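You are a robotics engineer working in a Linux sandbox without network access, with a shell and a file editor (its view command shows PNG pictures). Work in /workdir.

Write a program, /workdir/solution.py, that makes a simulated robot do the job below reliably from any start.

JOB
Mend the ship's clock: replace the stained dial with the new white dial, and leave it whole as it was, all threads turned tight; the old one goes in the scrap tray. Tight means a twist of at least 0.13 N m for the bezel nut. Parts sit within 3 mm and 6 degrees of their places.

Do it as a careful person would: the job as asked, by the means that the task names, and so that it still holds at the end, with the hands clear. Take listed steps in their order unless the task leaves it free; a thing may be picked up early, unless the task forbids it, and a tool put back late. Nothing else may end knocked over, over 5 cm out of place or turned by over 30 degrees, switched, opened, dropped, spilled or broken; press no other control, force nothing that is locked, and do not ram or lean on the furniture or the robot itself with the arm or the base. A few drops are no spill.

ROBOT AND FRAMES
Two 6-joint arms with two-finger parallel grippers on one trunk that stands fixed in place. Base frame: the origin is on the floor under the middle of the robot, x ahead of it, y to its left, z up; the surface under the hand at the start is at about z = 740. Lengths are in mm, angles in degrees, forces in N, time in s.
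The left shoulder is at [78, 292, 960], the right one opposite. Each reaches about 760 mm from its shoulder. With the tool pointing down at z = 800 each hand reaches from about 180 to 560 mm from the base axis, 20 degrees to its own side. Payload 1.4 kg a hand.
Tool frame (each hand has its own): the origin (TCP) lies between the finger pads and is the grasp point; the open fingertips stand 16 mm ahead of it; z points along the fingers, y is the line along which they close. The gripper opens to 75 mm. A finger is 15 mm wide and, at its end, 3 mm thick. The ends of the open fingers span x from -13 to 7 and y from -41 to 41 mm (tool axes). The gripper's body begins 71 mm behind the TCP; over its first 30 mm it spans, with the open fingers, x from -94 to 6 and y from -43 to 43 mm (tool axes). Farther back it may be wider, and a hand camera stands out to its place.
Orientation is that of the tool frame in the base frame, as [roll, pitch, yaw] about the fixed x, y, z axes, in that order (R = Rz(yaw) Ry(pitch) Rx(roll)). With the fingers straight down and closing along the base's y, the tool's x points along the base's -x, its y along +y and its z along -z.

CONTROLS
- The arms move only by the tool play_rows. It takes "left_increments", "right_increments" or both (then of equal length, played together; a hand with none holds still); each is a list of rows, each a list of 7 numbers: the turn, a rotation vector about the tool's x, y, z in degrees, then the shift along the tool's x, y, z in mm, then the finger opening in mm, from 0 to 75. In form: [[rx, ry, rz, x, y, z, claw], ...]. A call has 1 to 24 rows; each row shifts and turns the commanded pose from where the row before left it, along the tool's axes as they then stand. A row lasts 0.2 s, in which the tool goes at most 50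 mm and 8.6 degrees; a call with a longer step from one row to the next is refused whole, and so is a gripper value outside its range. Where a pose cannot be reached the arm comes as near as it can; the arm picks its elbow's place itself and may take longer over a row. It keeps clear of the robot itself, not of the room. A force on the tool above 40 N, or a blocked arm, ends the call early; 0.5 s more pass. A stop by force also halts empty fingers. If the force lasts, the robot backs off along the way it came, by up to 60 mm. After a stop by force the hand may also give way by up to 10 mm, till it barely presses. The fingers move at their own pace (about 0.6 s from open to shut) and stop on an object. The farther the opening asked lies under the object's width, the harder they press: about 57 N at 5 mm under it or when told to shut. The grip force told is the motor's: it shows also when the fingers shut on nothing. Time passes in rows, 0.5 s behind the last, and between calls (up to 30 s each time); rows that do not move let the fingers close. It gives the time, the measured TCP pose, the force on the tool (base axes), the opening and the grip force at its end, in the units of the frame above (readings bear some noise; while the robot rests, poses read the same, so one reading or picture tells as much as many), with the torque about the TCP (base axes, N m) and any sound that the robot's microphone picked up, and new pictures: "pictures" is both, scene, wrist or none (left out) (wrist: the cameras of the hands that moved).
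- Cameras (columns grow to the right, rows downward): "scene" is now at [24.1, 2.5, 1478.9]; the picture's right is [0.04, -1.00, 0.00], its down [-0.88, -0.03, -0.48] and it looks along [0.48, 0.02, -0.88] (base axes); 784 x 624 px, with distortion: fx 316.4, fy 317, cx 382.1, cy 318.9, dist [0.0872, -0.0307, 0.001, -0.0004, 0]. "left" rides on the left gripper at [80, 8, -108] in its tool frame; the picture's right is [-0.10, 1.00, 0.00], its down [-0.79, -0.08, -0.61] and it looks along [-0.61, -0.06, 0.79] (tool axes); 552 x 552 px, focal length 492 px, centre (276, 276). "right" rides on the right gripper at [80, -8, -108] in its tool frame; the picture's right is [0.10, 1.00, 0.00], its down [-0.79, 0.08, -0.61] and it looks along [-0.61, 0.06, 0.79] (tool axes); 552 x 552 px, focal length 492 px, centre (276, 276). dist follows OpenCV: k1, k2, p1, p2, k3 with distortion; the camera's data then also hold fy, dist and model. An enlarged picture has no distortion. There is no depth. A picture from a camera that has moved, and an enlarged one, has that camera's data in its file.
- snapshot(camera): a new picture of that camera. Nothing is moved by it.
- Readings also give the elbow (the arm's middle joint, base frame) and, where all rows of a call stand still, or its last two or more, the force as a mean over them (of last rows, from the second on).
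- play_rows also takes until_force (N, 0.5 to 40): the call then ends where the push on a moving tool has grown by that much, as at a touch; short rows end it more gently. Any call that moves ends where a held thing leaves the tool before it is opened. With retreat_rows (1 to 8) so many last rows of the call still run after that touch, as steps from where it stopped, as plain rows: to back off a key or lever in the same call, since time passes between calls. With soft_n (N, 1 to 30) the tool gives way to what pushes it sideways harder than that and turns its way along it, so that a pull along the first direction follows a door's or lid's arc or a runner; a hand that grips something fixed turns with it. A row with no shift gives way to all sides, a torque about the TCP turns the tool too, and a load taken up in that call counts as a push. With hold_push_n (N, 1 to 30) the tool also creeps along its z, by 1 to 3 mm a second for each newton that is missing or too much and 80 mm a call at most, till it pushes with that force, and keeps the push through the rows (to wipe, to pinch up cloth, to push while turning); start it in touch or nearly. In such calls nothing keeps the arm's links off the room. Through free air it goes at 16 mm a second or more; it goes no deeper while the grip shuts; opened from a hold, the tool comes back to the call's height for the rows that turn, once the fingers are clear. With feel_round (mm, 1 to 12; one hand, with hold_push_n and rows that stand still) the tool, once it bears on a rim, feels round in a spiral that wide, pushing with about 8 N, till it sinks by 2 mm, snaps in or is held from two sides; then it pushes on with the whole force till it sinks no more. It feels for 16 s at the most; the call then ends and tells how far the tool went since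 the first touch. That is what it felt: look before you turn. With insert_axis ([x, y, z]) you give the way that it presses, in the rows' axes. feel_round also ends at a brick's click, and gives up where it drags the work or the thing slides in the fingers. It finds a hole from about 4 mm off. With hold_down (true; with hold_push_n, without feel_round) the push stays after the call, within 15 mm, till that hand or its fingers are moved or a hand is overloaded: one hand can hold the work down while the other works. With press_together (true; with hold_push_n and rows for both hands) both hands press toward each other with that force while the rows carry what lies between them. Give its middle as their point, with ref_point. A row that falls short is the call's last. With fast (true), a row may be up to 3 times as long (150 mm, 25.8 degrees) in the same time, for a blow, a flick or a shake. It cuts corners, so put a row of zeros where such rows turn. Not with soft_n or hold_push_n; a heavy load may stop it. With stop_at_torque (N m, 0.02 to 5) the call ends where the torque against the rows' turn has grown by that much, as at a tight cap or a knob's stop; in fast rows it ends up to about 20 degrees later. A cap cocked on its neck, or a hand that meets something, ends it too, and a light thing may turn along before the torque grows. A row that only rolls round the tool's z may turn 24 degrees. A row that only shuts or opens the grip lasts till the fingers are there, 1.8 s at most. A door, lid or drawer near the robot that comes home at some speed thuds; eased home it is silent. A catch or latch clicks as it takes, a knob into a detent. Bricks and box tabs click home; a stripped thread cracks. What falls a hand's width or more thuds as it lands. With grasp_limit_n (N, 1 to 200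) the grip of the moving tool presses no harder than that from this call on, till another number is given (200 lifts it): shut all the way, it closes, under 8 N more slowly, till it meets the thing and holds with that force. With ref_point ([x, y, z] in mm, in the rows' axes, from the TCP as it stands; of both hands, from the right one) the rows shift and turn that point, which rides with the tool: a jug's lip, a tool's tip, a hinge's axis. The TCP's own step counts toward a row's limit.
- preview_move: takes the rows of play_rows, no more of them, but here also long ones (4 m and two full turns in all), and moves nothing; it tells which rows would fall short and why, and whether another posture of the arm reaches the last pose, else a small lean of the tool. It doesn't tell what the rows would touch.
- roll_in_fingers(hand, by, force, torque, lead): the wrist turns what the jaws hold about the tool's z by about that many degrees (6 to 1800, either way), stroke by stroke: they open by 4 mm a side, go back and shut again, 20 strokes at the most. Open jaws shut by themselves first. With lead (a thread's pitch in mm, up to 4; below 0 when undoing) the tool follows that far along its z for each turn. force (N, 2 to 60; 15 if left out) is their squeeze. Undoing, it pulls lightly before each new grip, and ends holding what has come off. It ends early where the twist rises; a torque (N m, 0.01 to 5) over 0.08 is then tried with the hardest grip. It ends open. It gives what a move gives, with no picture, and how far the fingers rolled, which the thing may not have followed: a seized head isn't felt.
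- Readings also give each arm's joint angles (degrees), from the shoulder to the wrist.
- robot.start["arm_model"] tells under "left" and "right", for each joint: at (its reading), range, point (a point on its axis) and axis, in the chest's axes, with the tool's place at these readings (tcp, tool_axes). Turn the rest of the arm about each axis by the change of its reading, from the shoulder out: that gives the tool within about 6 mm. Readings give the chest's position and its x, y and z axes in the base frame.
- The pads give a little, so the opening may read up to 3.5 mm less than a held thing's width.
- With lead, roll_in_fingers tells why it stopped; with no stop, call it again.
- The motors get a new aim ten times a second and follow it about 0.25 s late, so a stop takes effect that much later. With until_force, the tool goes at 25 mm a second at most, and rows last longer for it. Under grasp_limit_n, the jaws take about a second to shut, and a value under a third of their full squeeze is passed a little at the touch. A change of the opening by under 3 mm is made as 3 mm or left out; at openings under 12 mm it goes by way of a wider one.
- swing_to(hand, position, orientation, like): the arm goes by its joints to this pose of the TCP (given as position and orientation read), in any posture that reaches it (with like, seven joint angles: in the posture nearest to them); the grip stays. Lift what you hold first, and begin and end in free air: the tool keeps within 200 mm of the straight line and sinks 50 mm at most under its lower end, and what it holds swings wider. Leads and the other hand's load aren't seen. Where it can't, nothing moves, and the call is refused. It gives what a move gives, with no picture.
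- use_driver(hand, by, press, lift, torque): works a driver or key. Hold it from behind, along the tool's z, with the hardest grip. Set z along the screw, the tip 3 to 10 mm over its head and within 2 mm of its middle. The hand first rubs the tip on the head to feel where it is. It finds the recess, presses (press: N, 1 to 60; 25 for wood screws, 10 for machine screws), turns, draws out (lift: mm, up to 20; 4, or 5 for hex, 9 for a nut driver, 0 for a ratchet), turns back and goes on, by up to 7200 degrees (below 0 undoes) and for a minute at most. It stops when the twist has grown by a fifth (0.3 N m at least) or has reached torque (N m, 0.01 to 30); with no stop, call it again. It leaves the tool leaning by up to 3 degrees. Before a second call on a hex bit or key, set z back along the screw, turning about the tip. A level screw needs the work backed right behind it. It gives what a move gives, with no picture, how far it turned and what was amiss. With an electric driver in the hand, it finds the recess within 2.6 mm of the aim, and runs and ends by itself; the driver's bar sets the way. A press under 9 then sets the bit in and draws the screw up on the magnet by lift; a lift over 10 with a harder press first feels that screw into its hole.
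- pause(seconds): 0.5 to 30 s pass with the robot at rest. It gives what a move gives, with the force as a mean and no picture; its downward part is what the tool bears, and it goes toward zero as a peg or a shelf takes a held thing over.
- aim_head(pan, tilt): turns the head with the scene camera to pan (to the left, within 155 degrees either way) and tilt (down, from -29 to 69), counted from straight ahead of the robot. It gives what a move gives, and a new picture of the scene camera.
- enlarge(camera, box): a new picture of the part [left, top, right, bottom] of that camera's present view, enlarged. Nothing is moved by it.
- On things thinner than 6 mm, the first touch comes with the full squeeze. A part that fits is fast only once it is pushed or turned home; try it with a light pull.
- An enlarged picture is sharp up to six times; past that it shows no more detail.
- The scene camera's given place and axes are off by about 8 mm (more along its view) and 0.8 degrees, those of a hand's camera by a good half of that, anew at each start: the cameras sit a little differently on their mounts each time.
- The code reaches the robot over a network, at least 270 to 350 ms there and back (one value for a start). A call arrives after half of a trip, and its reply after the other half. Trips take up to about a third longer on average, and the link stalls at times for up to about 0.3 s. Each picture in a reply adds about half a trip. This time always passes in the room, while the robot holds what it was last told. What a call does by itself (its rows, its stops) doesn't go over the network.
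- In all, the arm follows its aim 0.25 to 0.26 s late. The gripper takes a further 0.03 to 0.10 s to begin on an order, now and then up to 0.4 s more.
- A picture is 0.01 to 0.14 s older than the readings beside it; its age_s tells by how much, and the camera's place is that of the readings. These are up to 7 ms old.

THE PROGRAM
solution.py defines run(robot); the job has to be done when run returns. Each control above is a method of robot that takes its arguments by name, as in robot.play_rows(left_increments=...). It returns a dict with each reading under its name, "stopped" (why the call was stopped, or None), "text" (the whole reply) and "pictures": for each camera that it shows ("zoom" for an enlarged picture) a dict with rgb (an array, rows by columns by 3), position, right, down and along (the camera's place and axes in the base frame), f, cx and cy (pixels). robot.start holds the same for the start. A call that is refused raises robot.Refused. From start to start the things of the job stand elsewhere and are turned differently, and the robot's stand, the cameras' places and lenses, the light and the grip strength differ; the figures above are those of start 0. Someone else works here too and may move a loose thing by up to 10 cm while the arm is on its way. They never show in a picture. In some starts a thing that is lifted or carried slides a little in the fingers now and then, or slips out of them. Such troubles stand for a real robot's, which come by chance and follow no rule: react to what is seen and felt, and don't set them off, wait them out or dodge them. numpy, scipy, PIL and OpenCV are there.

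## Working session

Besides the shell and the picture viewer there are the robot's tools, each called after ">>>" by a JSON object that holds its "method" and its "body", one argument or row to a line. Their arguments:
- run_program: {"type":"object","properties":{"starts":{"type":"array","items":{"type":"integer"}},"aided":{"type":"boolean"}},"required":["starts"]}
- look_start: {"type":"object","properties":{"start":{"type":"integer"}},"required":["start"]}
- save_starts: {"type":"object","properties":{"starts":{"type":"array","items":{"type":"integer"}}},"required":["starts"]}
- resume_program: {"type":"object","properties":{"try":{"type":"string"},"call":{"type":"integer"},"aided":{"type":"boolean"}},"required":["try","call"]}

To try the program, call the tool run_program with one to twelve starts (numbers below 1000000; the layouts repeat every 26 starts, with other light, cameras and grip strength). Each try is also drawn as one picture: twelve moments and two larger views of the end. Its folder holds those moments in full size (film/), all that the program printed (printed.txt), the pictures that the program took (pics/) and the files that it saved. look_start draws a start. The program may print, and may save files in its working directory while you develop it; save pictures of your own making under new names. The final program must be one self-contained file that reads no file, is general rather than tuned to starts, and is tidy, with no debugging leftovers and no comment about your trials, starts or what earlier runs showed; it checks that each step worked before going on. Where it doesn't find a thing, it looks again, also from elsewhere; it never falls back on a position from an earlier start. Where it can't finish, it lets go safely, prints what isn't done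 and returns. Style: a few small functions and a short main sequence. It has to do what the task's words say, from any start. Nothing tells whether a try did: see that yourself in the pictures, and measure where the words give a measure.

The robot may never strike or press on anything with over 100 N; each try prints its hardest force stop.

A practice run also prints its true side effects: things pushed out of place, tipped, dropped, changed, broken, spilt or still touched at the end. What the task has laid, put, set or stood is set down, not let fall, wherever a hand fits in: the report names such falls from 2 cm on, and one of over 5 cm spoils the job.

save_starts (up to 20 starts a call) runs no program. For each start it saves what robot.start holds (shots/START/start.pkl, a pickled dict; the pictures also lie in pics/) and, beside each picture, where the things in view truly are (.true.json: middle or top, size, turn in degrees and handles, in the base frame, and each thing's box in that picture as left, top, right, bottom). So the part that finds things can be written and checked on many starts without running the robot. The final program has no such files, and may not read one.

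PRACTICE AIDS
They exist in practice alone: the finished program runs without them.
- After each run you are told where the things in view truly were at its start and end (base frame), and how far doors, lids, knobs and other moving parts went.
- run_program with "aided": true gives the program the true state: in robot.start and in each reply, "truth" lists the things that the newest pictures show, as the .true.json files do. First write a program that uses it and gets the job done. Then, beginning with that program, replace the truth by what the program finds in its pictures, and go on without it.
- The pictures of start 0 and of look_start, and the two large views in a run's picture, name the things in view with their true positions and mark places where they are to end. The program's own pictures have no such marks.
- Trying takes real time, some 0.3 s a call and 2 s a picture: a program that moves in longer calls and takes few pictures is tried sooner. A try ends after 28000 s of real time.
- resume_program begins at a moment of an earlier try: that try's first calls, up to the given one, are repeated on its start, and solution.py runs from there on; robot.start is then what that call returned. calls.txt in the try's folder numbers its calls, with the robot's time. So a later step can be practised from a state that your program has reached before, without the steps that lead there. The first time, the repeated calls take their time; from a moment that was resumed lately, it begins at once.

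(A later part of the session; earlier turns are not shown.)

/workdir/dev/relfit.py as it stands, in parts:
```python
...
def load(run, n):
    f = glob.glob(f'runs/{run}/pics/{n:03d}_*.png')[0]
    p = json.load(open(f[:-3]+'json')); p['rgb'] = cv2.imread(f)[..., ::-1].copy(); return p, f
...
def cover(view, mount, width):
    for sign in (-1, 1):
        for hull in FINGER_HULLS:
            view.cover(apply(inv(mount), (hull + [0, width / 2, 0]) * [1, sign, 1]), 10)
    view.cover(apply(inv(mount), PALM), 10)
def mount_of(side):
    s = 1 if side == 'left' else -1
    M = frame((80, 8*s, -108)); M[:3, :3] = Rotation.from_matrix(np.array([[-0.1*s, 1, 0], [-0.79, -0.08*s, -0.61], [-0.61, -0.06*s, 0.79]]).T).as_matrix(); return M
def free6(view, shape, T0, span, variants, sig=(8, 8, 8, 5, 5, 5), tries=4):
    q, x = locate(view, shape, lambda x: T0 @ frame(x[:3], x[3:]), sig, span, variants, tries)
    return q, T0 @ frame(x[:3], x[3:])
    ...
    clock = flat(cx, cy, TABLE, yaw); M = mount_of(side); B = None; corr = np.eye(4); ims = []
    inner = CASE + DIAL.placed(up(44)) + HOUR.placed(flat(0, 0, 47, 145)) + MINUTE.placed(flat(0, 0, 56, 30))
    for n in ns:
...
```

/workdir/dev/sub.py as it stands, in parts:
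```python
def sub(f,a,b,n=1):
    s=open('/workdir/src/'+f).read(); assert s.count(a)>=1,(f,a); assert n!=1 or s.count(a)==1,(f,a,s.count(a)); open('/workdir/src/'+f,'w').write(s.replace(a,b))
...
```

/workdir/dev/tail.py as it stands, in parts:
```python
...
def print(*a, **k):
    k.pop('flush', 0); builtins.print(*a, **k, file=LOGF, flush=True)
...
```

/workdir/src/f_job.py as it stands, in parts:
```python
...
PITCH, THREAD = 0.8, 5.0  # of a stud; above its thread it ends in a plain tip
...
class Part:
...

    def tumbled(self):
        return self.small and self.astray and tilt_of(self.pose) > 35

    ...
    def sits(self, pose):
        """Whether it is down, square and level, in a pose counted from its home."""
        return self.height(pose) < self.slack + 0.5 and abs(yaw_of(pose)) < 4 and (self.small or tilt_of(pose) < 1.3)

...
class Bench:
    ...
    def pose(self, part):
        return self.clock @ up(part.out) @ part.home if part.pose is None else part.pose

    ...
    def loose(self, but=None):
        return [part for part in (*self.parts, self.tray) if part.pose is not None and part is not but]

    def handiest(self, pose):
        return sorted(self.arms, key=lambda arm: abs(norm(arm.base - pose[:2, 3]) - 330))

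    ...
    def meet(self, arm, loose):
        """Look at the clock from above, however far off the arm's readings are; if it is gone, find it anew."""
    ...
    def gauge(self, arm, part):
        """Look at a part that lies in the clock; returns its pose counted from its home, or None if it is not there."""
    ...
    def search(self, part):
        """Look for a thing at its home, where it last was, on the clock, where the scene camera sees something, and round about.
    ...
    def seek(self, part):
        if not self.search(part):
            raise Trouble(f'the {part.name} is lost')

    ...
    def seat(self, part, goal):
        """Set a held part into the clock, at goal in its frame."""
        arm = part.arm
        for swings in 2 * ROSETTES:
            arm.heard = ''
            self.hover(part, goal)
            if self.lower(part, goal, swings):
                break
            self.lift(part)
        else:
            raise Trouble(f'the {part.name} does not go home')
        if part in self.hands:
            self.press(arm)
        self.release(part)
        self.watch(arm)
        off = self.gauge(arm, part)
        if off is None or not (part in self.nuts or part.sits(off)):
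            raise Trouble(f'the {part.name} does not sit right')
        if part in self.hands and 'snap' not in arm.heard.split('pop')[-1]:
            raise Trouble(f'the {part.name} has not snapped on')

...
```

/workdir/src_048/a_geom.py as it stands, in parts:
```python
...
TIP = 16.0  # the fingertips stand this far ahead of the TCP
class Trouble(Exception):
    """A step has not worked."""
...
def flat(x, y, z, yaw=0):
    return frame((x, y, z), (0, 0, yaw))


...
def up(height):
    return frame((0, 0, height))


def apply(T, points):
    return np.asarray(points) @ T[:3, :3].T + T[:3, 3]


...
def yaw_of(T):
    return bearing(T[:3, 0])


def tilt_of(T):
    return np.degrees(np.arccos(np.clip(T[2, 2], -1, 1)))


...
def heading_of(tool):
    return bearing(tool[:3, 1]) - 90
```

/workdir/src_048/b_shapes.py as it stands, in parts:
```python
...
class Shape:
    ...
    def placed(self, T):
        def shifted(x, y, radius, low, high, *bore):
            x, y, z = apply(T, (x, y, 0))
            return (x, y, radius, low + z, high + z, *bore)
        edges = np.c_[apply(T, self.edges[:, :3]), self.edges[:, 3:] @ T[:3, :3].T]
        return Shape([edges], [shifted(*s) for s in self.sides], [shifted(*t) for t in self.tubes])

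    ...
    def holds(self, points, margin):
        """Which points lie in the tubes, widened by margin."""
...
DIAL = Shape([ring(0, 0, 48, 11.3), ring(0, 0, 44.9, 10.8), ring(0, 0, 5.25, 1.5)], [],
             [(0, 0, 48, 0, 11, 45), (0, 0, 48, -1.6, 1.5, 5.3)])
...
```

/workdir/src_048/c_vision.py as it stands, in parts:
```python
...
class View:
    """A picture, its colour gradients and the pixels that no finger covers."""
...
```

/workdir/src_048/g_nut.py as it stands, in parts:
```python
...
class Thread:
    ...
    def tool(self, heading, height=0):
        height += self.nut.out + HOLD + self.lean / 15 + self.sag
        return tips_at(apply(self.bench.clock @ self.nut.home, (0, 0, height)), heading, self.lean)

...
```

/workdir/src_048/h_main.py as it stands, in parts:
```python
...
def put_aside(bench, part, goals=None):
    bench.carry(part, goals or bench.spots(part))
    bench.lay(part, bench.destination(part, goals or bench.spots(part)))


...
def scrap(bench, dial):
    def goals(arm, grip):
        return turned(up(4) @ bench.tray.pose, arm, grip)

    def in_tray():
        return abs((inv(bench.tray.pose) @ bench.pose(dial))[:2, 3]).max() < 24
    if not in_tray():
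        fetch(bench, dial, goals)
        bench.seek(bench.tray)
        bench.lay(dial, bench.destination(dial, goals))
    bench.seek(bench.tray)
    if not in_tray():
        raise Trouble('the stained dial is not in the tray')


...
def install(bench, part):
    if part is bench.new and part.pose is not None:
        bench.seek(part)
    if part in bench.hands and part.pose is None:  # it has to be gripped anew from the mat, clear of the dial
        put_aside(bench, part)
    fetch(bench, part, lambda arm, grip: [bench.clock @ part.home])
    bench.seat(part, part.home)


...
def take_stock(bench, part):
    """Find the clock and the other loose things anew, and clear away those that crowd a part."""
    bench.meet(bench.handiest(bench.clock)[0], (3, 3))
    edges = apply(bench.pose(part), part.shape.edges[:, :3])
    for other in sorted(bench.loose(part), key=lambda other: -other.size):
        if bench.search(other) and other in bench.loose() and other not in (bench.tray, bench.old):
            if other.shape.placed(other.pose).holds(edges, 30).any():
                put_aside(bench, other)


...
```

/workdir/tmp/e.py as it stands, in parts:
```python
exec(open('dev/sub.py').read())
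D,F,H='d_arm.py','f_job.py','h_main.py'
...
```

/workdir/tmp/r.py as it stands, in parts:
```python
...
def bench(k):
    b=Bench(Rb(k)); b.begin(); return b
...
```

View /workdir/tmp/a.png

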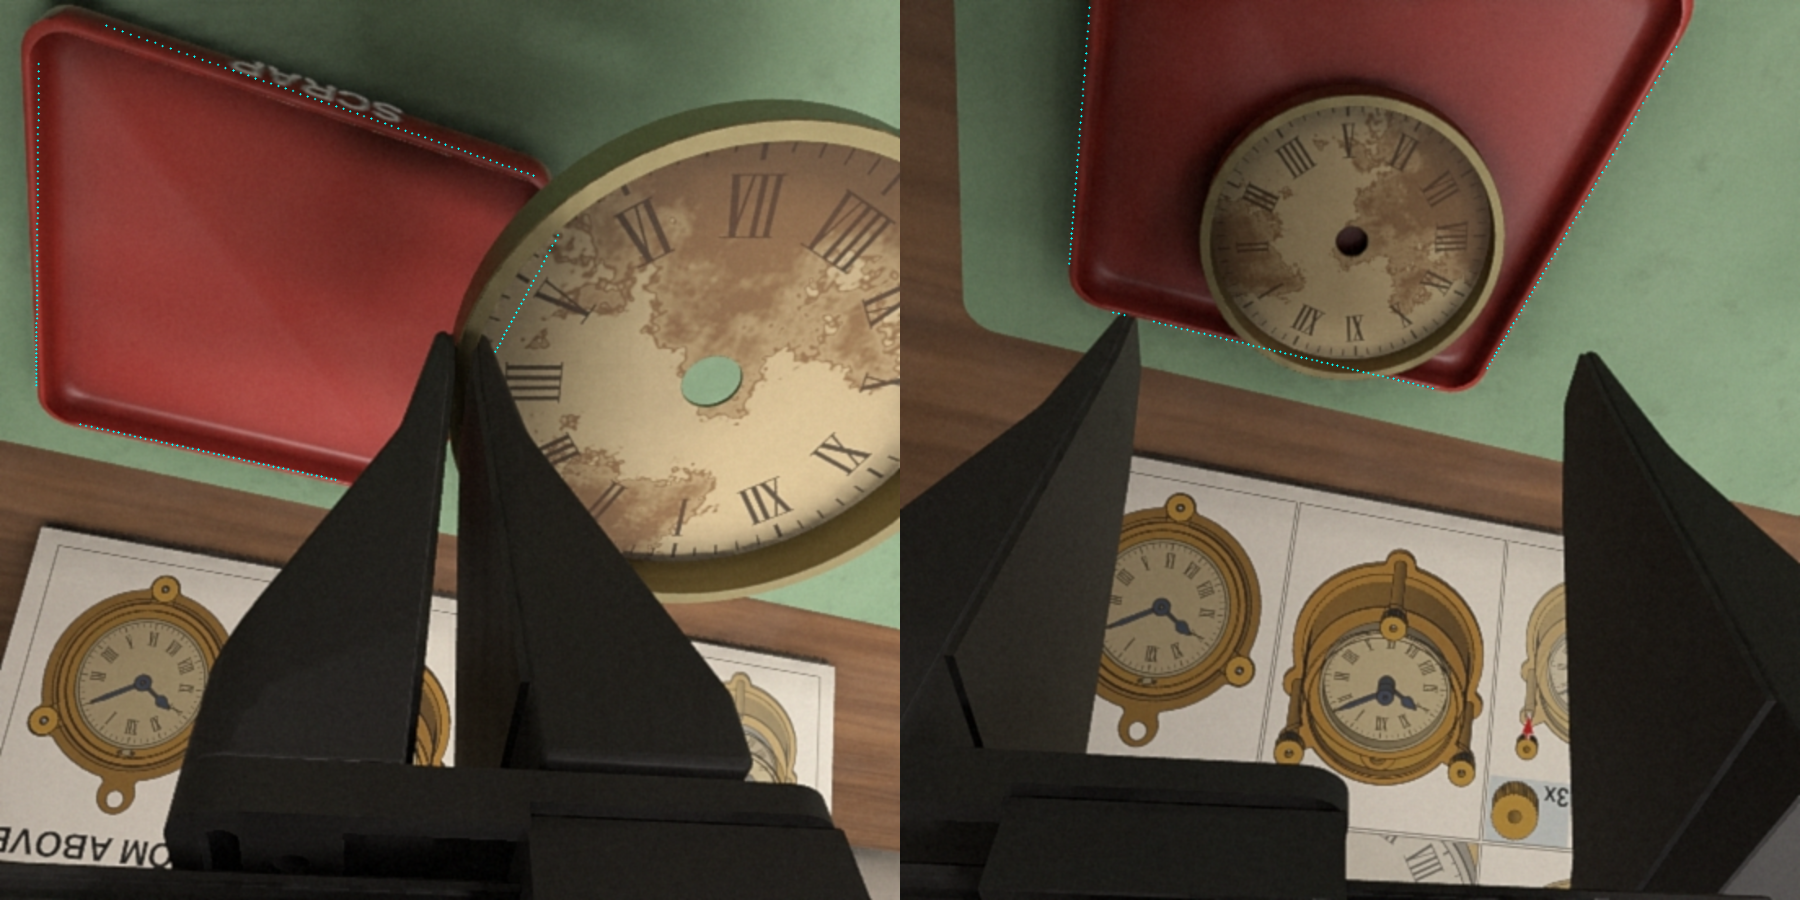

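```bash
cd /workdir && cat > dev/trayoff.py <<'E'
import re,glob,numpy as np
np.set_printoptions(precision=1,suppress=True,linewidth=200)
V=lambda s:np.array([float(x) for x in s.replace(',',' ').split()])
R=[]
for f in sorted(glob.glob('runs/0[234]*/log.txt')):
    t=open(f).read()
    m=re.search(r'STEP 6 scrap(.*?)DONE ([^\n]*)',t,re.S) or re.search(r'STEP \d+ scrap(.*?)DONE ([^\n]*)',t,re.S)
    if not m: continue
    s=re.findall(r"SEEK scrap tray \[([^\]]*)\].*?\('scrap tray', \[([^\]]*)\]",m[1]); d=re.search(r"'stained dial', \[([^\]]*)\].*\] \[([^\]]*)\]",m[2])
    if len(s)!=2 or not d: continue
    fit,true,fit2,dial,dfit=V(s[0][0]),V(s[0][1]),V(s[1][0]),V(d[1]),V(d[2])[:3]
    R.append(np.r_[fit[2]-740,(fit-true)[:2],(dial-true)[:2],(dfit-fit2)[:2],fit2[2]-740,dfit[2]-740,true[0]]); 
R=np.array(R); print(len(R)); print('cols: fit z, fit-true xy, landed xy, measured xy, z2, dial z, tray x'); print(R[np.argsort(R[:,0])][::2]); print(R.mean(0),R.std(0))
for k in (3,4):
    A=np.c_[R[:,0],np.ones(len(R))]; c=np.linalg.lstsq(A,R[:,k],rcond=None)[0]; print(c,(R[:,k]-A@c).std())
print('measured - landed',(R[:,5:7]-R[:,3:5]).mean(0),(R[:,5:7]-R[:,3:5]).std(0))
E
python dev/trayoff.py
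```

```text
47
cols: fit z, fit-true xy, landed xy, measured xy, z2, dial z, tray x
[[-14.5   4.5  -7.9   8.    9.    1.2   8.9  -1.1   1.6 430. ]
 [ -9.5   6.4   0.9  -2.   -1.   -0.2   2.8  -6.    0.3 430. ]
 [ -7.9  -6.2  -8.2   0.    2.    0.9   3.8  -2.6   1.  430. ]
 [ -7.    1.8  -7.    4.    3.    5.6   4.8   1.3   2.1 480. ]
 [ -6.6  -4.1   0.3  -2.   -3.   -1.8  -0.8  -3.2   1.8 430. ]
 [ -6.4  -2.2  -1.7   4.   -1.    3.4   2.6  -1.1   2.5 430. ]
 [ -5.3  -6.1 -10.6   0.   -5.   -0.1  -2.5  -2.6   1.1 430. ]
 [ -5.2   4.   -7.9   6.   -2.    2.9   2.   -1.   -0.7 430. ]
 [ -4.9   7.6  -2.2   9.    4.    5.2   5.   -2.4  -0.5 430. ]
 [ -4.9   4.    2.    5.    4.    4.7   4.9  -2.    1.5 430. ]
 [ -4.6   4.5  -6.8  -2.   -5.    0.3  -0.6  -2.2   1.1 530. ]
 [ -4.3  -9.   -3.7   3.   -3.   -0.3   0.7  -5.3   0.8 430. ]
 [ -2.3   1.4  -8.1   9.    2.    2.7   4.   -0.5   0.1 530. ]
 [ -2.2  -3.6  -3.9  -2.   -7.   -5.8  -2.8  -3.    0.9 530. ]
 [ -1.9   6.8  -5.5   1.   -2.   -0.1  -0.8   0.9   1.1 480. ]
 [ -1.4   0.1  -1.7   5.    6.    4.4   6.6   1.2   3.  430. ]
 [ -1.2  -9.3  -2.6  -4.   -6.   -3.4  -1.9  -1.5   3.6 430. ]
 [ -1.    3.5   3.1   3.    0.    1.9   3.2  -1.1   3.6 480. ]
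 [ -0.3  -5.7  -6.7   2.   -1.    2.2   0.9  -1.2   2.8 430. ]
 [ -0.   -2.    0.3   0.    0.   -1.1   2.4  -3.2   2.5 430. ]
 [  0.1   4.7   2.8   6.    4.    0.4   3.7  -1.5   1.6 430. ]
 [  1.    6.9   1.    4.    0.    1.9   1.9   0.3   4.4 480. ]
 [  4.2  -9.5   9.6   0.    6.   -1.7   4.9  -0.4   2.2 574. ]
 [ 21.   31.9  -9.9  14.  -12.    1.  -11.8   8.9   1.3 480. ]]
[ -3.   -0.3  -3.1   2.9  -0.4   1.1   1.9  -1.7   1.9 467.6] [ 5.2  8.1  5.7  3.9  3.8  2.8  3.1  2.5  1.8 46.2]
[0.2 3.5] 3.781921634138866
[-0.2 -1.1] 3.602032194545546
measured - landed [-1.8  2.2] [3.1 1.5]
```

```bash
cd /workdir && cat > dev/trayfit2.py <<'E'
import sys; sys.argv=sys.argv[:1]
exec(open('dev/relfit.py').read().split("if __name__")[0])
M=mount_of('right')
for n,w in ((267,3),(269,3),(271,3),(275,14),(277,75)):
    p,f=load('048_start194',n); v=View(p); cover(v,M,w); tool=v.camera@inv(M); eye=inv(v.camera)
    if n<277: c=apply(tool,(0,46.5,TIP))-(0,0,3.5+16*(n==275))
    else: c=(545,-165,748)
    q,T=free6(v,DIAL,eye@flat(*c),20,[(0,0,z,a,b) for z in (-8,0,8) for a in (-8,0,8) for b in (-8,0,8)],tries=6); T=v.camera@T
    print(n,'tip',apply(tool,(0,0,TIP)),'head %.0f'%heading_of(tool),'lean',np.degrees(tool[:2,2]),'dial %.2f'%q,T[:3,3],'tilt %.1f'%tilt_of(T))
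E
python dev/trayfit2.py; sed -n 245,262p runs/048_start194/calls.txt
```

```text
267 tip [422.6  40.3 817.7] head -17 lean [-1.5  2.4] dial 0.82 [431.2  87.1 818.5] tilt 2.3
269 tip [ 443.2 -141.5  867.1] head 14 lean [8.4 4.3] dial 0.82 [425.6 -97.9 868.1] tilt 9.7
271 tip [ 516.  -200.   782.5] head -46 lean [-1.6  1.9] dial 0.90 [ 545.8 -163.   782.5] tilt 1.4
275 tip [ 519.1 -198.7  769.7] head -46 lean [-1.   2.3] dial 0.81 [ 550.2 -160.4  757.6] tilt 7.9
277 tip [ 507.8 -182.8  875.2] head 14 lean [8.9 4.8] dial 0.96 [ 551.1 -163.6  755.7] tilt 8.6
245 653.9 s play_rows
246 658.6 s play_rows
247 659.0 s enlarge
248 663.1 s play_rows
249 663.5 s enlarge
250 664.1 s snapshot
251 669.0 s play_rows
252 669.4 s enlarge
253 670.0 s snapshot
254 674.4 s play_rows
255 674.8 s enlarge
256 675.4 s snapshot
257 679.8 s play_rows
258 680.2 s enlarge
259 680.8 s snapshot
260 686.8 s play_rows
261 690.9 s play_rows
262 691.2 s enlarge
```

```bash
cd /workdir && cat > dev/gyaw.py <<'E'
import re,glob,pickle,numpy as np
np.set_printoptions(precision=1,suppress=True,linewidth=200)
V=lambda s:np.array([float(x) for x in s.replace(',',' ').split()])
R={'hour':[],'minute':[]}
for f in sorted(glob.glob('runs/0[234]*/log.txt')):
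    g=None
    for l in open(f):
        m=re.search(r'gauge (hour|minute) hand -> \[([^\]]*)\]',l)
        if m: g=m[1],V(m[2])[5]
        elif 'STEP' in l: g=None
        m=re.search(r"DONE \[\('clock case', \[[^\]]*\], (-?\d+), .*'(hour|minute) hand', \[([^\]]*)\], (-?\d+)",l)
        if m and g and g[0]==m[2] and V(m[3])[2]>780: R[m[2]].append((g[1],(int(m[4])-int(m[1])+180)%360-180))
for k,r in R.items():
    r=np.array(r); d=r[:,0]-r[:,1]; print(k,len(r),'true',r[:,1].mean(),r[:,1].std(),'gauge-true',d.mean(),d.std(),np.sort(d))
E
python dev/gyaw.py; python - <<'E'
import pickle
L=pickle.load(open('/workdir/runs/039_start73/log.pkl','rb')); print(L[0]['truth'][0])
E
```

```text
hour 55 true -0.07272727272727272 0.7592950188298582 gauge-true 0.07181818181818186 0.5783207380278333 [-1.3 -0.9 -0.8 -0.8 -0.8 -0.6 -0.6 -0.6 -0.5 -0.5 -0.4 -0.4 -0.4 -0.4 -0.3 -0.3 -0.3 -0.2 -0.2 -0.1 -0.1 -0.1 -0.1 -0.1 -0.  -0.  -0.   0.1  0.1  0.2  0.2  0.2  0.2  0.2  0.3  0.3  0.3  0.3  0.3
  0.3  0.3  0.4  0.4  0.5  0.6  0.6  0.7  0.9  0.9  0.9  1.   1.1  1.1  1.2  1.2]
minute 52 true 0.6538461538461539 0.9977785977748345 gauge-true -0.16288461538461543 0.5237047631959086 [-1.7 -1.3 -1.  -0.9 -0.8 -0.8 -0.8 -0.7 -0.7 -0.7 -0.6 -0.5 -0.5 -0.4 -0.4 -0.4 -0.4 -0.3 -0.3 -0.3 -0.3 -0.3 -0.3 -0.3 -0.2 -0.2 -0.2 -0.1 -0.1 -0.1 -0.1 -0.1 -0.   0.1  0.1  0.1  0.1  0.1  0.2
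  0.3  0.3  0.4  0.4  0.4  0.4  0.5  0.5  0.6  0.6  0.6  0.7  0.7]
{'name': 'clock case', 'centre': [452.0, 8.0, 783.0], 'size': [145.0, 174.0, 86.0], 'yaw': -100.0, 'tilt': 0, 'foot_top_z': [740.0, 826.0]}
```

```bash
cd /workdir && for d in runs/040_* runs/041_* runs/047_*; do echo "$d $(wc -l < $d/calls.txt) $(grep -v mended $d/printed.txt | cut -c1-60 | uniq -c | sed 's/  */ /g' | tr '\n' '|')"; done; grep -n "part.out\|\.out\b" src/*.py | cut -c1-170
```

```text
runs/040_start154 546 
runs/040_start155 547 
runs/040_start156 614  1 install: the white dial does not sit right| 1 screw_on: the bezel nut is not in its place|
runs/040_start157 591  1 install: the minute hand is not in its place|
runs/040_start158 558  1 unscrew: stopped in row 5 (left hand): the held thing left t|
runs/040_start159 553 
runs/040_start160 552  1 screw_on: the bezel nut is not in its place|
runs/040_start161 597 
runs/040_start162 595 
runs/040_start163 544 
runs/040_start164 554 
runs/040_start165 544 
runs/041_start166 590  1 unscrew: stopped in row 4 (left hand): the held thing left t|
runs/041_start167 558 
runs/041_start168 601 
runs/041_start169 629  1 unscrew: stopped in row 5 (left hand): the held thing left t| 1 take_off: the bezel does not come up|
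runs/041_start170 578 
runs/041_start171 634 
runs/041_start172 610 
runs/041_start173 571 
runs/041_start174 820  2 install: the bezel does not go home| 1 screw_on: the bezel nut is not in its place|
runs/041_start175 558  1 install: the hour hand is not in its place|
runs/041_start176 595 
runs/041_start177 691  1 take_off: stopped in row 11 (left hand): the held thing left| 1 install: the clock is not in its place| 2 screw_on: a nut does not come tight|
runs/047_start178 1127  1 install: stopped in row 6 (left hand): the held thing left t| 7 install: the minute hand does not go home| 1 install has failed for the minute hand. Not done: install (m|
runs/047_start179 562 
runs/047_start180 550 
runs/047_start181 1047  4 install: the hour hand does not sit right| 1 screw_on: the bezel nut does not sit right| 1 screw_on: the bezel nut is not in its place|
runs/047_start182 705  1 scrap: stopped in row 9 (right hand): the held thing left th| 1 install: the white dial does not sit right| 1 screw_on: the bezel nut is not in its place|
runs/047_start183 1043  1 take_off: the bezel does not come up| 1 scrap: stopped in row 7 (left hand): the held thing left the| 1 scrap: the clock is not in its place| 1 install: the minute hand does not sit right| 4 install: the fingers have missed the minute hand| 1 screw_on: the bezel nut does not sit right| 1 screw_on: the fingers do not get down beside the bezel nut|
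runs/047_start184 658  1 screw_on: the bezel nut does not go home|
runs/047_start185 722  1 screw_on: the bezel nut does not go home|
runs/047_start186 554 
runs/047_start187 548 
runs/047_start188 919  2 install: the hour hand does not go home| 1 install: the hour hand does not sit right|
runs/047_start189 551 
src/f_job.py:21:        self.out = 0.0  # a nut stands this far up its thread
src/f_job.py:102:        return self.clock @ up(part.out) @ part.home if part.pose is None else part.pose
src/f_job.py:109:                shape += part.shape.placed(up(part.out) @ part.home)
src/f_job.py:269:        part.out = float(np.clip(off[2, 3], 0, THREAD)) if part in self.nuts else 0.0
src/f_job.py:505:        return part.height(inv(self.clock @ up(part.out) @ part.home) @ part.arm.pose() @ part.held)
src/g_nut.py:25:        height += self.nut.out + HOLD + self.lean / 15 + self.sag
src/g_nut.py:42:        height, pace = (-4, 12) if self.nut.out > THREAD - 1 else (0, 23)
src/g_nut.py:43:        self.nut.out = float(np.clip(self.nut.out + way * PITCH * self.span / 360, 0, THREAD))
src/g_nut.py:80:            if self.nut.out == THREAD and self.comes_off(self.ends[1]):
src/g_nut.py:124:        nut.out = 0.0
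src/g_nut.py:126:        if bench.gauge(arm, nut) is None or nut.out > 3:
src/g_nut.py:128:        nut.out = 0.0
src/h_main.py:112:        nut.out = THREAD
```

```bash
cd /workdir && python - <<'E'
exec(open('dev/sub.py').read())
sub('f_job.py','''        self.out = 0.0  # a nut stands this far up its thread
''','''        self.out = 0.0  # a nut stands this far up its thread
        self.turn = self.lead = 0.0  # a hand stands turned by so much, and is aimed ahead of the turn that pressing gives it
''')
sub('f_job.py','''    def tumbled(self):
''','''    def lodged(self):
        """Its pose in the clock, while it is at home."""
        return up(self.out) @ self.home @ flat(0, 0, 0, self.turn)

    def tumbled(self):
''')
sub('f_job.py','''        return self.clock @ up(part.out) @ part.home if part.pose is None else part.pose''','''        return self.clock @ part.lodged() if part.pose is None else part.pose''')
sub('f_job.py','''part.shape.placed(up(part.out) @ part.home)''','''part.shape.placed(part.lodged())''')
sub('f_job.py','''inv(self.clock @ up(part.out) @ part.home) @ part.arm.pose()''','''inv(self.clock @ part.lodged()) @ part.arm.pose()''')
sub('f_job.py','''        part.out = float(np.clip(off[2, 3], 0, THREAD)) if part in self.nuts else 0.0
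''','''        part.out = float(np.clip(off[2, 3], 0, THREAD)) if part in self.nuts else 0.0
        part.turn = yaw_of(off) if part in self.hands else 0.0
''')
sub('f_job.py','''        off = self.gauge(arm, part)
        if off is None or not (part in self.nuts or part.sits(off)):
''','''        off = self.gauge(arm, part)
        if off is not None:
            part.lead -= np.clip(0.7 * part.turn, -6, 6)
        if off is None or not (part in self.nuts or part.sits(off)):
''')
sub('h_main.py','''    bench.seat(part, part.home)
''','''    bench.seat(part, part.home @ flat(0, 0, 0, part.lead))
''')
sub('h_main.py','''        return abs((inv(bench.tray.pose) @ bench.pose(dial))[:2, 3]).max() < 24
''','''        return abs((inv(bench.tray.pose) @ bench.pose(dial))[:2, 3]).max() < 21 and tilt_of(bench.pose(dial)) < 5
''')
sub('h_main.py','''    bench.seek(bench.tray)
    if not in_tray():
        raise Trouble('the stained dial is not in the tray')
''','''    bench.seek(bench.tray)
    bench.seek(dial)
    if not in_tray():
        raise Trouble('the stained dial does not lie flat in the tray')
''')
sub('h_main.py','''    """Find the clock and the other loose things anew, and clear away those that crowd a part."""
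    bench.meet(bench.handiest(bench.clock)[0], (3, 3))
    edges = apply(bench.pose(part), part.shape.edges[:, :3])
    for other in sorted(bench.loose(part), key=lambda other: -other.size):
        if bench.search(other) and other in bench.loose() and other not in (bench.tray, bench.old):
            if other.shape.placed(other.pose).holds(edges, 30).any():
                put_aside(bench, other)
''','''    """Find the clock and all loose things anew, and then clear away those that crowd a part."""
    bench.meet(bench.handiest(bench.clock)[0], (3, 3))
    found = [other for other in sorted(bench.loose(part), key=lambda other: -other.size) if bench.search(other)]
    bench.search(part)
    edges = apply(bench.pose(part), part.shape.edges[:, :3])
    for other in found:
        if other in bench.loose() and other not in (bench.tray, bench.old):
            if other.shape.placed(other.pose).holds(edges, 30).any():
                put_aside(bench, other)
''')
E
cat src/e_table.py | sed -n 1,68p
sed -e 's/HOUR.placed(flat(0, 0, 47, 145))/HOUR.placed(flat(0, 0, 47, 144.3))/; s/MINUTE.placed(flat(0, 0, 56, 30))/MINUTE.placed(flat(0, 0, 56, 33.2))/' dev/relfit.py > dev/relfit2.py; python dev/relfit2.py 048_start194 left 436 73 -70 460 497
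```

```text
# ---------------------------------------------------------------- the table, as the scene camera sees it

CELL = 2.0
PLAN = np.stack(np.meshgrid(np.arange(150, 850, CELL), np.arange(-450, 600, CELL), TABLE, indexing='ij'), -1)[:, :, 0]
WOOD, WHITE, RED = (0.8, 0.38), (0.34, -0.1), (1.65, 0.42)  # tints, counted from the mat's


def near(pose, radius):
    return norm(PLAN[..., :2] - pose[:2, 3], axis=2) < radius


def margin_of(mask):
    return CELL * cv2.distanceTransform(np.pad(mask, 1).astype(np.uint8), cv2.DIST_L2, 5)[1:-1, 1:-1]


def blobs(mask):
    """The convex hull, as a mask, of each patch of a mask; the largest first."""
    outlines = cv2.findContours(mask.astype(np.uint8), cv2.RETR_EXTERNAL, cv2.CHAIN_APPROX_SIMPLE)[0]
    for hull in sorted(map(cv2.convexHull, outlines), key=cv2.contourArea, reverse=True)[:30]:
        yield cv2.fillConvexPoly(np.zeros(mask.shape, np.uint8), hull, 1) > 0


class Survey:
    """A plan of the table's colours."""

    def __init__(self, robot, correction):
        self.view = View(robot.enlarge(camera='scene', box=[162, 160, 622, 500])['pictures']['zoom'])
        self.eye = inv(correction @ self.view.camera)
        uv = self.view.pixels(apply(self.eye, PLAN)).astype(np.float32)
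        colour = cv2.remap(self.view.colour, uv, None, cv2.INTER_LINEAR, borderMode=cv2.BORDER_REPLICATE)
        tint = colour - np.median(colour[colour[..., 1] < np.percentile(colour[..., 1], 10) + 0.15], 0)
        self.mat, wood, self.red, grey = (norm(tint[..., 1:] - shade, axis=2) < width
                                          for shade, width in (((0, 0), 0.19), (WOOD, 0.17), (RED, 0.6), (WHITE, 0.15)))
        self.white = grey & (tint[..., 0] > 0)
        self.things = cv2.morphologyEx((~self.mat & ~wood).astype(np.uint8), cv2.MORPH_OPEN, np.ones((4, 4))) > 0
        self.area = next(blobs(self.mat))
        self.brass = self.area & (tint[..., 2] > 0.2) & ~self.red & ~wood
        leaflets = [blob for blob in blobs(self.white & ~self.area) if blob.sum() * CELL ** 2 > 15000]
        self.leaflets = sum(leaflets, np.zeros_like(self.mat))
        self.slope = TABLE + 3 * (margin_of(self.leaflets) - margin_of(~self.leaflets) + 10)

    def disc(self, mask, radius, clear):
        """The place on the table where a mask best fills a disc, and leaves a band empty from clear on."""
        off = CELL * np.hypot(*np.ogrid[-70:71, -70:71])
        inner, band = off < radius, (off > clear) & (off < clear + 15)
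        score = cv2.filter2D(mask.astype(np.float32), -1, inner / inner.sum() - band / band.sum(), borderType=cv2.BORDER_CONSTANT)
        if score.max() < 0.25:
            raise Trouble('a thing is not in sight')
        return flat(*PLAN[score > 0.97 * score.max()].mean(0))

    def find(self, shape, guess, turns, span):
        """Fit a thing within span of guess; first roughly, then finely."""
        def moved(x):
            return guess @ flat(x[1], x[2], 0, x[0])
        for turns, span in ((turns, span), (range(-10, 11, 2), 15)):
            guess = moved(locate(self.view, shape, lambda x: self.eye @ moved(x), [200, 50, 50], span, [(t,) for t in turns], 3)[1])
        return guess

    def blueness(self, points):
        col, row = self.view.pixels(apply(self.eye, points)).round().astype(int).T
        return -self.view.colour[row, col, 2].mean()

    def hit_by(self, points):
        """Whether any point lies in a leaflet or well under the table."""
        cells = np.clip((points[:, :2] - PLAN[0, 0, :2]) / CELL, 0, np.array(self.mat.shape) - 1).astype(int)
        return (np.maximum(self.slope[tuple(cells.T)], TABLE - 15) > points[:, 2]).any()


460 q 0.41 0.61 rel [ 1.1 -0.4 -7.7 -6.6  1.7  6.8] lugs [ -3.    9.4 -14.2] [-2.1 -5.  -9.7] [10.2  3.7  0.2] tool z [ 1.4 -0.4] tip [-36.6 -37.6  80.5] read [380.8  91.8 829.6]
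463 q 0.36 0.64 rel [ 1.6 -0.3 -9.5 -6.3  0.6  7. ] lugs [ -3.1   9.5 -14.5] [ -2.2  -5.4 -12.5] [10.4  3.5 -2. ] tool z [1.8 0.2] tip [-35.6 -37.8  77.5] read [381.8  91.5 826.5]
468 q 0.29 0.64 rel [ -1.    1.2 -12.   -4.9   0.2   7. ] lugs [ -5.8  10.6 -15.6] [ -4.9  -4.5 -14.6] [ 7.7  4.2 -6. ] tool z [2.3 1.6] tip [-33.7 -34.4  72.6] read [384.4  90.6 822.4]
472 q 0.36 0.64 rel [ 0.1  0.2 -9.6 -6.8 -0.1  6.9] lugs [ -4.8  10.2 -14.3] [ -3.9  -4.6 -13.7] [ 8.4  4.3 -1.4] tool z [3.3 1.3] tip [-32.9 -33.5  72.5] read [385.1  89.5 820.7]
478 q 0.38 0.64 rel [-6.9 -1.8 -0.4 -6.6  3.3  6.9] lugs [-10.5   8.   -8.5] [-9.4 -6.4 -0.5] [3.2 2.2 7.3] tool z [0.  0.7] tip [-39.4 -41.9  81.1] read [375.3  92.  830.5]
481 q 0.37 0.64 rel [-2.7 -1.1  3.6 -7.1  2.1  7. ] lugs [-6.8  9.  -3.7] [-5.8 -5.7  1.8] [ 6.9  3.3 12. ] tool z [0.9 1. ] tip [-37.4 -39.7  82.5] read [378.5  93.  831.7]
484 q 0.37 0.65 rel [-1.5  3.5  4.6 -6.3  1.3  7.2] lugs [-6.  13.5 -1.2] [-5.  -1.7  2.5] [ 7.9  7.4 12.1] tool z [1.6 2. ] tip [-36.1 -35.5  81.5] read [382.7  92.9 830.3]
487 q 0.39 0.65 rel [-0.8  1.3  1.7 -6.3  0.1  7. ] lugs [-5.8 11.2 -2.8] [-4.8 -3.8 -1.9] [7.6 5.1 9.4] tool z [1.9 2.3] tip [-36.9 -36.9  76.4] read [381.7  93.9 825.3]
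492 q 0.36 0.67 rel [ 4.5  5.   0.1 -5.1 -1.4  6.3] lugs [-0.6 13.7 -2.1] [ 0.2  0.  -4.5] [11.5  8.   6.4] tool z [2.8 3.5] tip [-32.8 -34.2  73.9] read [385.4  90.9 822. ]
496 q 0.34 0.66 rel [ 4.5  5.8 -0.7 -5.3 -2.4  7.2] lugs [-1.6 15.5 -2. ] [-0.6 -0.1 -6.4] [12.   9.   5.9] tool z [3.6 3.8] tip [-32.7 -34.   73.4] read [384.7  90.1 821. ]
```

```bash
cd /workdir && python dev/relfit2.py 048_start194 left 436 73 -70 453 497 | cut -c1-150; python -c "
import cv2,numpy as np
cv2.imwrite('tmp/a.png',np.hstack([cv2.imread(f'tmp/rel_{n}.png')[:900,:900] for n in (487,492)]))"
```

```text
454 q 0.43 0.68 rel [-3.3  1.1 23.1  1.8  4.3 -1.2] lugs [-0.7 -1.  19.5] [-0.4  1.5 28.7] [-2.9  0.3 20.9] tool z [-1.6  0.1] tip [-41.9 -37.7  87.9]
457 q 0.56 0.67 rel [ 0.6 -0.1 20.4  0.2  3.9 -1.6] lugs [ 3.2 -1.9 16.3] [ 3.5  1.5 24.6] [ 0.4 -0.2 20.2] tool z [0.3 0.2] tip [-38.4 -37.4  82.4] r
460 q 0.83 0.70 rel [ 0.7 -1.2 21.  -1.3  1.5  3.2] lugs [-0.7  2.8 18.5] [-0.5 -4.  21.9] [ 5.4 -0.4 22.6] tool z [-0.1 -0.1] tip [-35.3 -38.1  81. ]
463 q 0.81 0.69 rel [ 0.8 -0.2 17.8 -1.3  1.2  3.2] lugs [-0.8  3.7 15.7] [-0.5 -3.1 18.4] [ 5.3  0.5 19.3] tool z [0.4 0.4] tip [-35.1 -36.7  76.8] r
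468 q 0.83 0.72 rel [ 2.9  2.3 15.9 -0.  -0.9  3.1] lugs [ 0.5  5.6 16.8] [ 0.7 -1.  14.8] [ 6.3  2.4 15.9] tool z [2.3 1.7] tip [-33.7 -34.4  72.7] r
472 q 0.84 0.72 rel [ 3.1  3.4 15.  -0.8 -1.8  3.5] lugs [ 0.   7.3 16.4] [ 0.3 -0.1 12.5] [ 6.6  3.8 16. ] tool z [2.9 1.7] tip [-33.3 -33.5  71.7] r
478 q 0.84 0.70 rel [-2.8 -5.3 20.6 -1.   1.3  2.6] lugs [-3.9 -2.1 18.5] [-3.7 -7.7 21.5] [ 1.1 -4.8 21.8] tool z [-0.7  1. ] tip [-39.3 -41.9  80.3]
481 q 0.83 0.70 rel [-0.7 -3.4 22.9 -0.5 -0.1  1.5] lugs [-1.7 -1.6 22.7] [-1.6 -4.8 22.4] [ 1.1 -3.1 23.6] tool z [0.9 1.5] tip [-38.2 -39.4  81.5] r
484 q 0.84 0.69 rel [ 1.   1.  23.8 -0.   0.2  2.9] lugs [-0.7  4.  23.5] [-0.5 -2.1 24.1] [ 4.7  1.1 23.8] tool z [0.6 2.2] tip [-35.5 -35.8  81.9] r
487 q 0.81 0.72 rel [ 0.1 -0.5 19.3 -0.2 -0.   2.8] lugs [-1.8  2.5 19.2] [-1.6 -3.5 19.2] [ 3.5 -0.4 19.5] tool z [1.  2.3] tip [-36.5 -36.9  76.8] r
492 q 0.83 0.71 rel [ 4.5  2.1 18.3  0.8 -2.   2.4] lugs [ 2.   4.3 20.9] [ 2.2 -0.8 16.6] [ 6.6  1.8 17.3] tool z [2.9 3.4] tip [-32.8 -34.1  73.9] r
496 q 0.82 0.68 rel [ 4.3  2.5 18.8  1.1 -3.9  2.4] lugs [ 0.8  4.5 23.5] [ 1.2 -0.6 15.2] [ 5.6  2.  17.5] tool z [4.7 3.8] tip [-33.4 -33.9  73.1] r
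```

View /workdir/tmp/a.png

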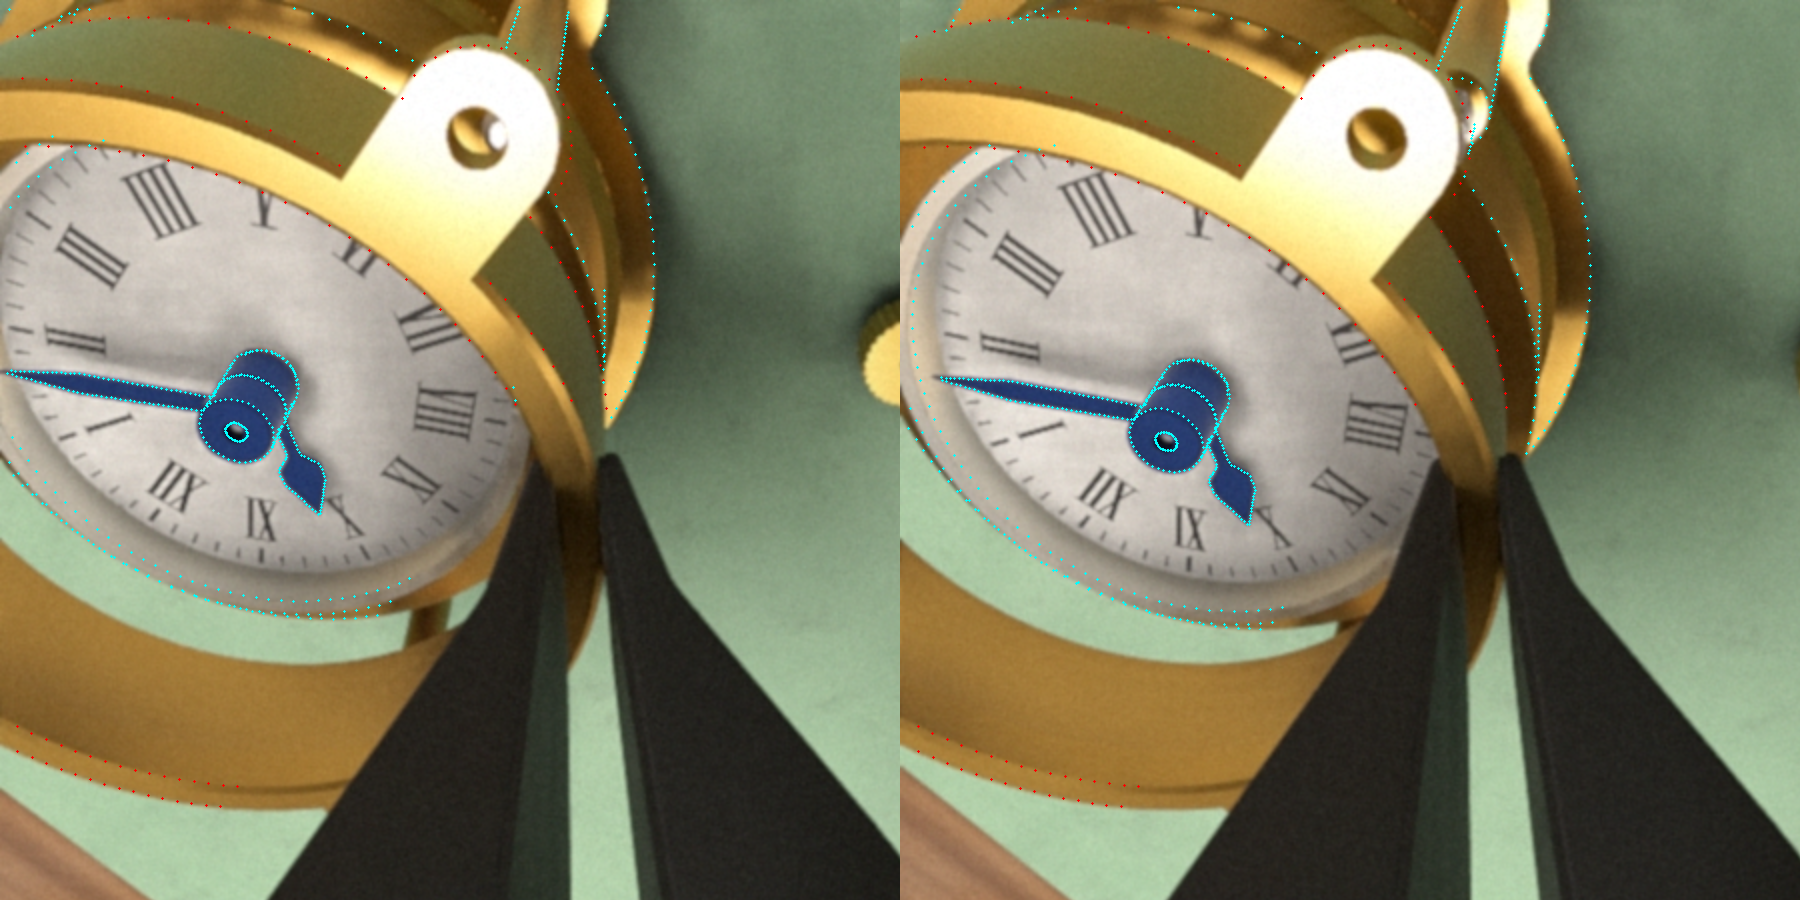

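```bash
cd /workdir && ls runs/048_start192/pics/*.png | sed 's/.*\///; s/.png//' | awk -F_ '$1+0>=240 && $1+0<=400' | sort -n | tr '\n' ' '; echo; ls runs/041_start177/pics/*.png | sed 's/.*\///; s/.png//' | awk -F_ '$1+0>=250 && $1+0<=400' | sort -n | tr '\n' ' '; echo; grep -h -B3 "clock is not in its place" runs/0[234]*/log.txt | grep -c "clock is not"
```

```text
241_zoom 246_zoom 248_zoom 251_zoom 253_zoom 257_zoom 259_zoom 261_zoom 263_zoom 265_zoom 267_zoom 274_zoom 276_zoom 277_left 279_zoom 280_left 282_zoom 283_left 285_zoom 286_left 290_zoom 291_left 294_zoom 295_left 298_zoom 299_left 302_left 303_zoom 306_zoom 308_zoom 315_zoom 317_zoom 318_left 320_zoom 321_left 323_zoom 324_left 327_zoom 328_left 331_zoom 332_left 335_zoom 336_left 349_left 350_zoom 352_zoom 354_zoom 360_zoom 362_zoom 363_left 366_zoom 367_left 369_zoom 370_left 372_zoom 373_left 376_zoom 377_left 386_left 388_zoom 390_zoom 392_zoom 399_zoom 
250_zoom 252_zoom 254_zoom 259_zoom 261_zoom 264_zoom 266_zoom 268_zoom 275_zoom 277_zoom 278_left 280_zoom 281_left 283_zoom 284_left 286_zoom 287_left 291_zoom 292_left 295_zoom 296_left 299_zoom 300_left 304_zoom 305_left 308_left 309_zoom 311_zoom 313_zoom 319_zoom 321_zoom 322_left 325_zoom 326_left 328_zoom 329_left 331_zoom 332_left 335_zoom 336_left 339_zoom 340_left 349_left 350_zoom 353_zoom 355_zoom 362_zoom 365_zoom 366_right 368_zoom 369_right 371_zoom 372_right 374_zoom 375_right 378_zoom 379_right 391_right 392_zoom 395_zoom 397_zoom 
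13
```

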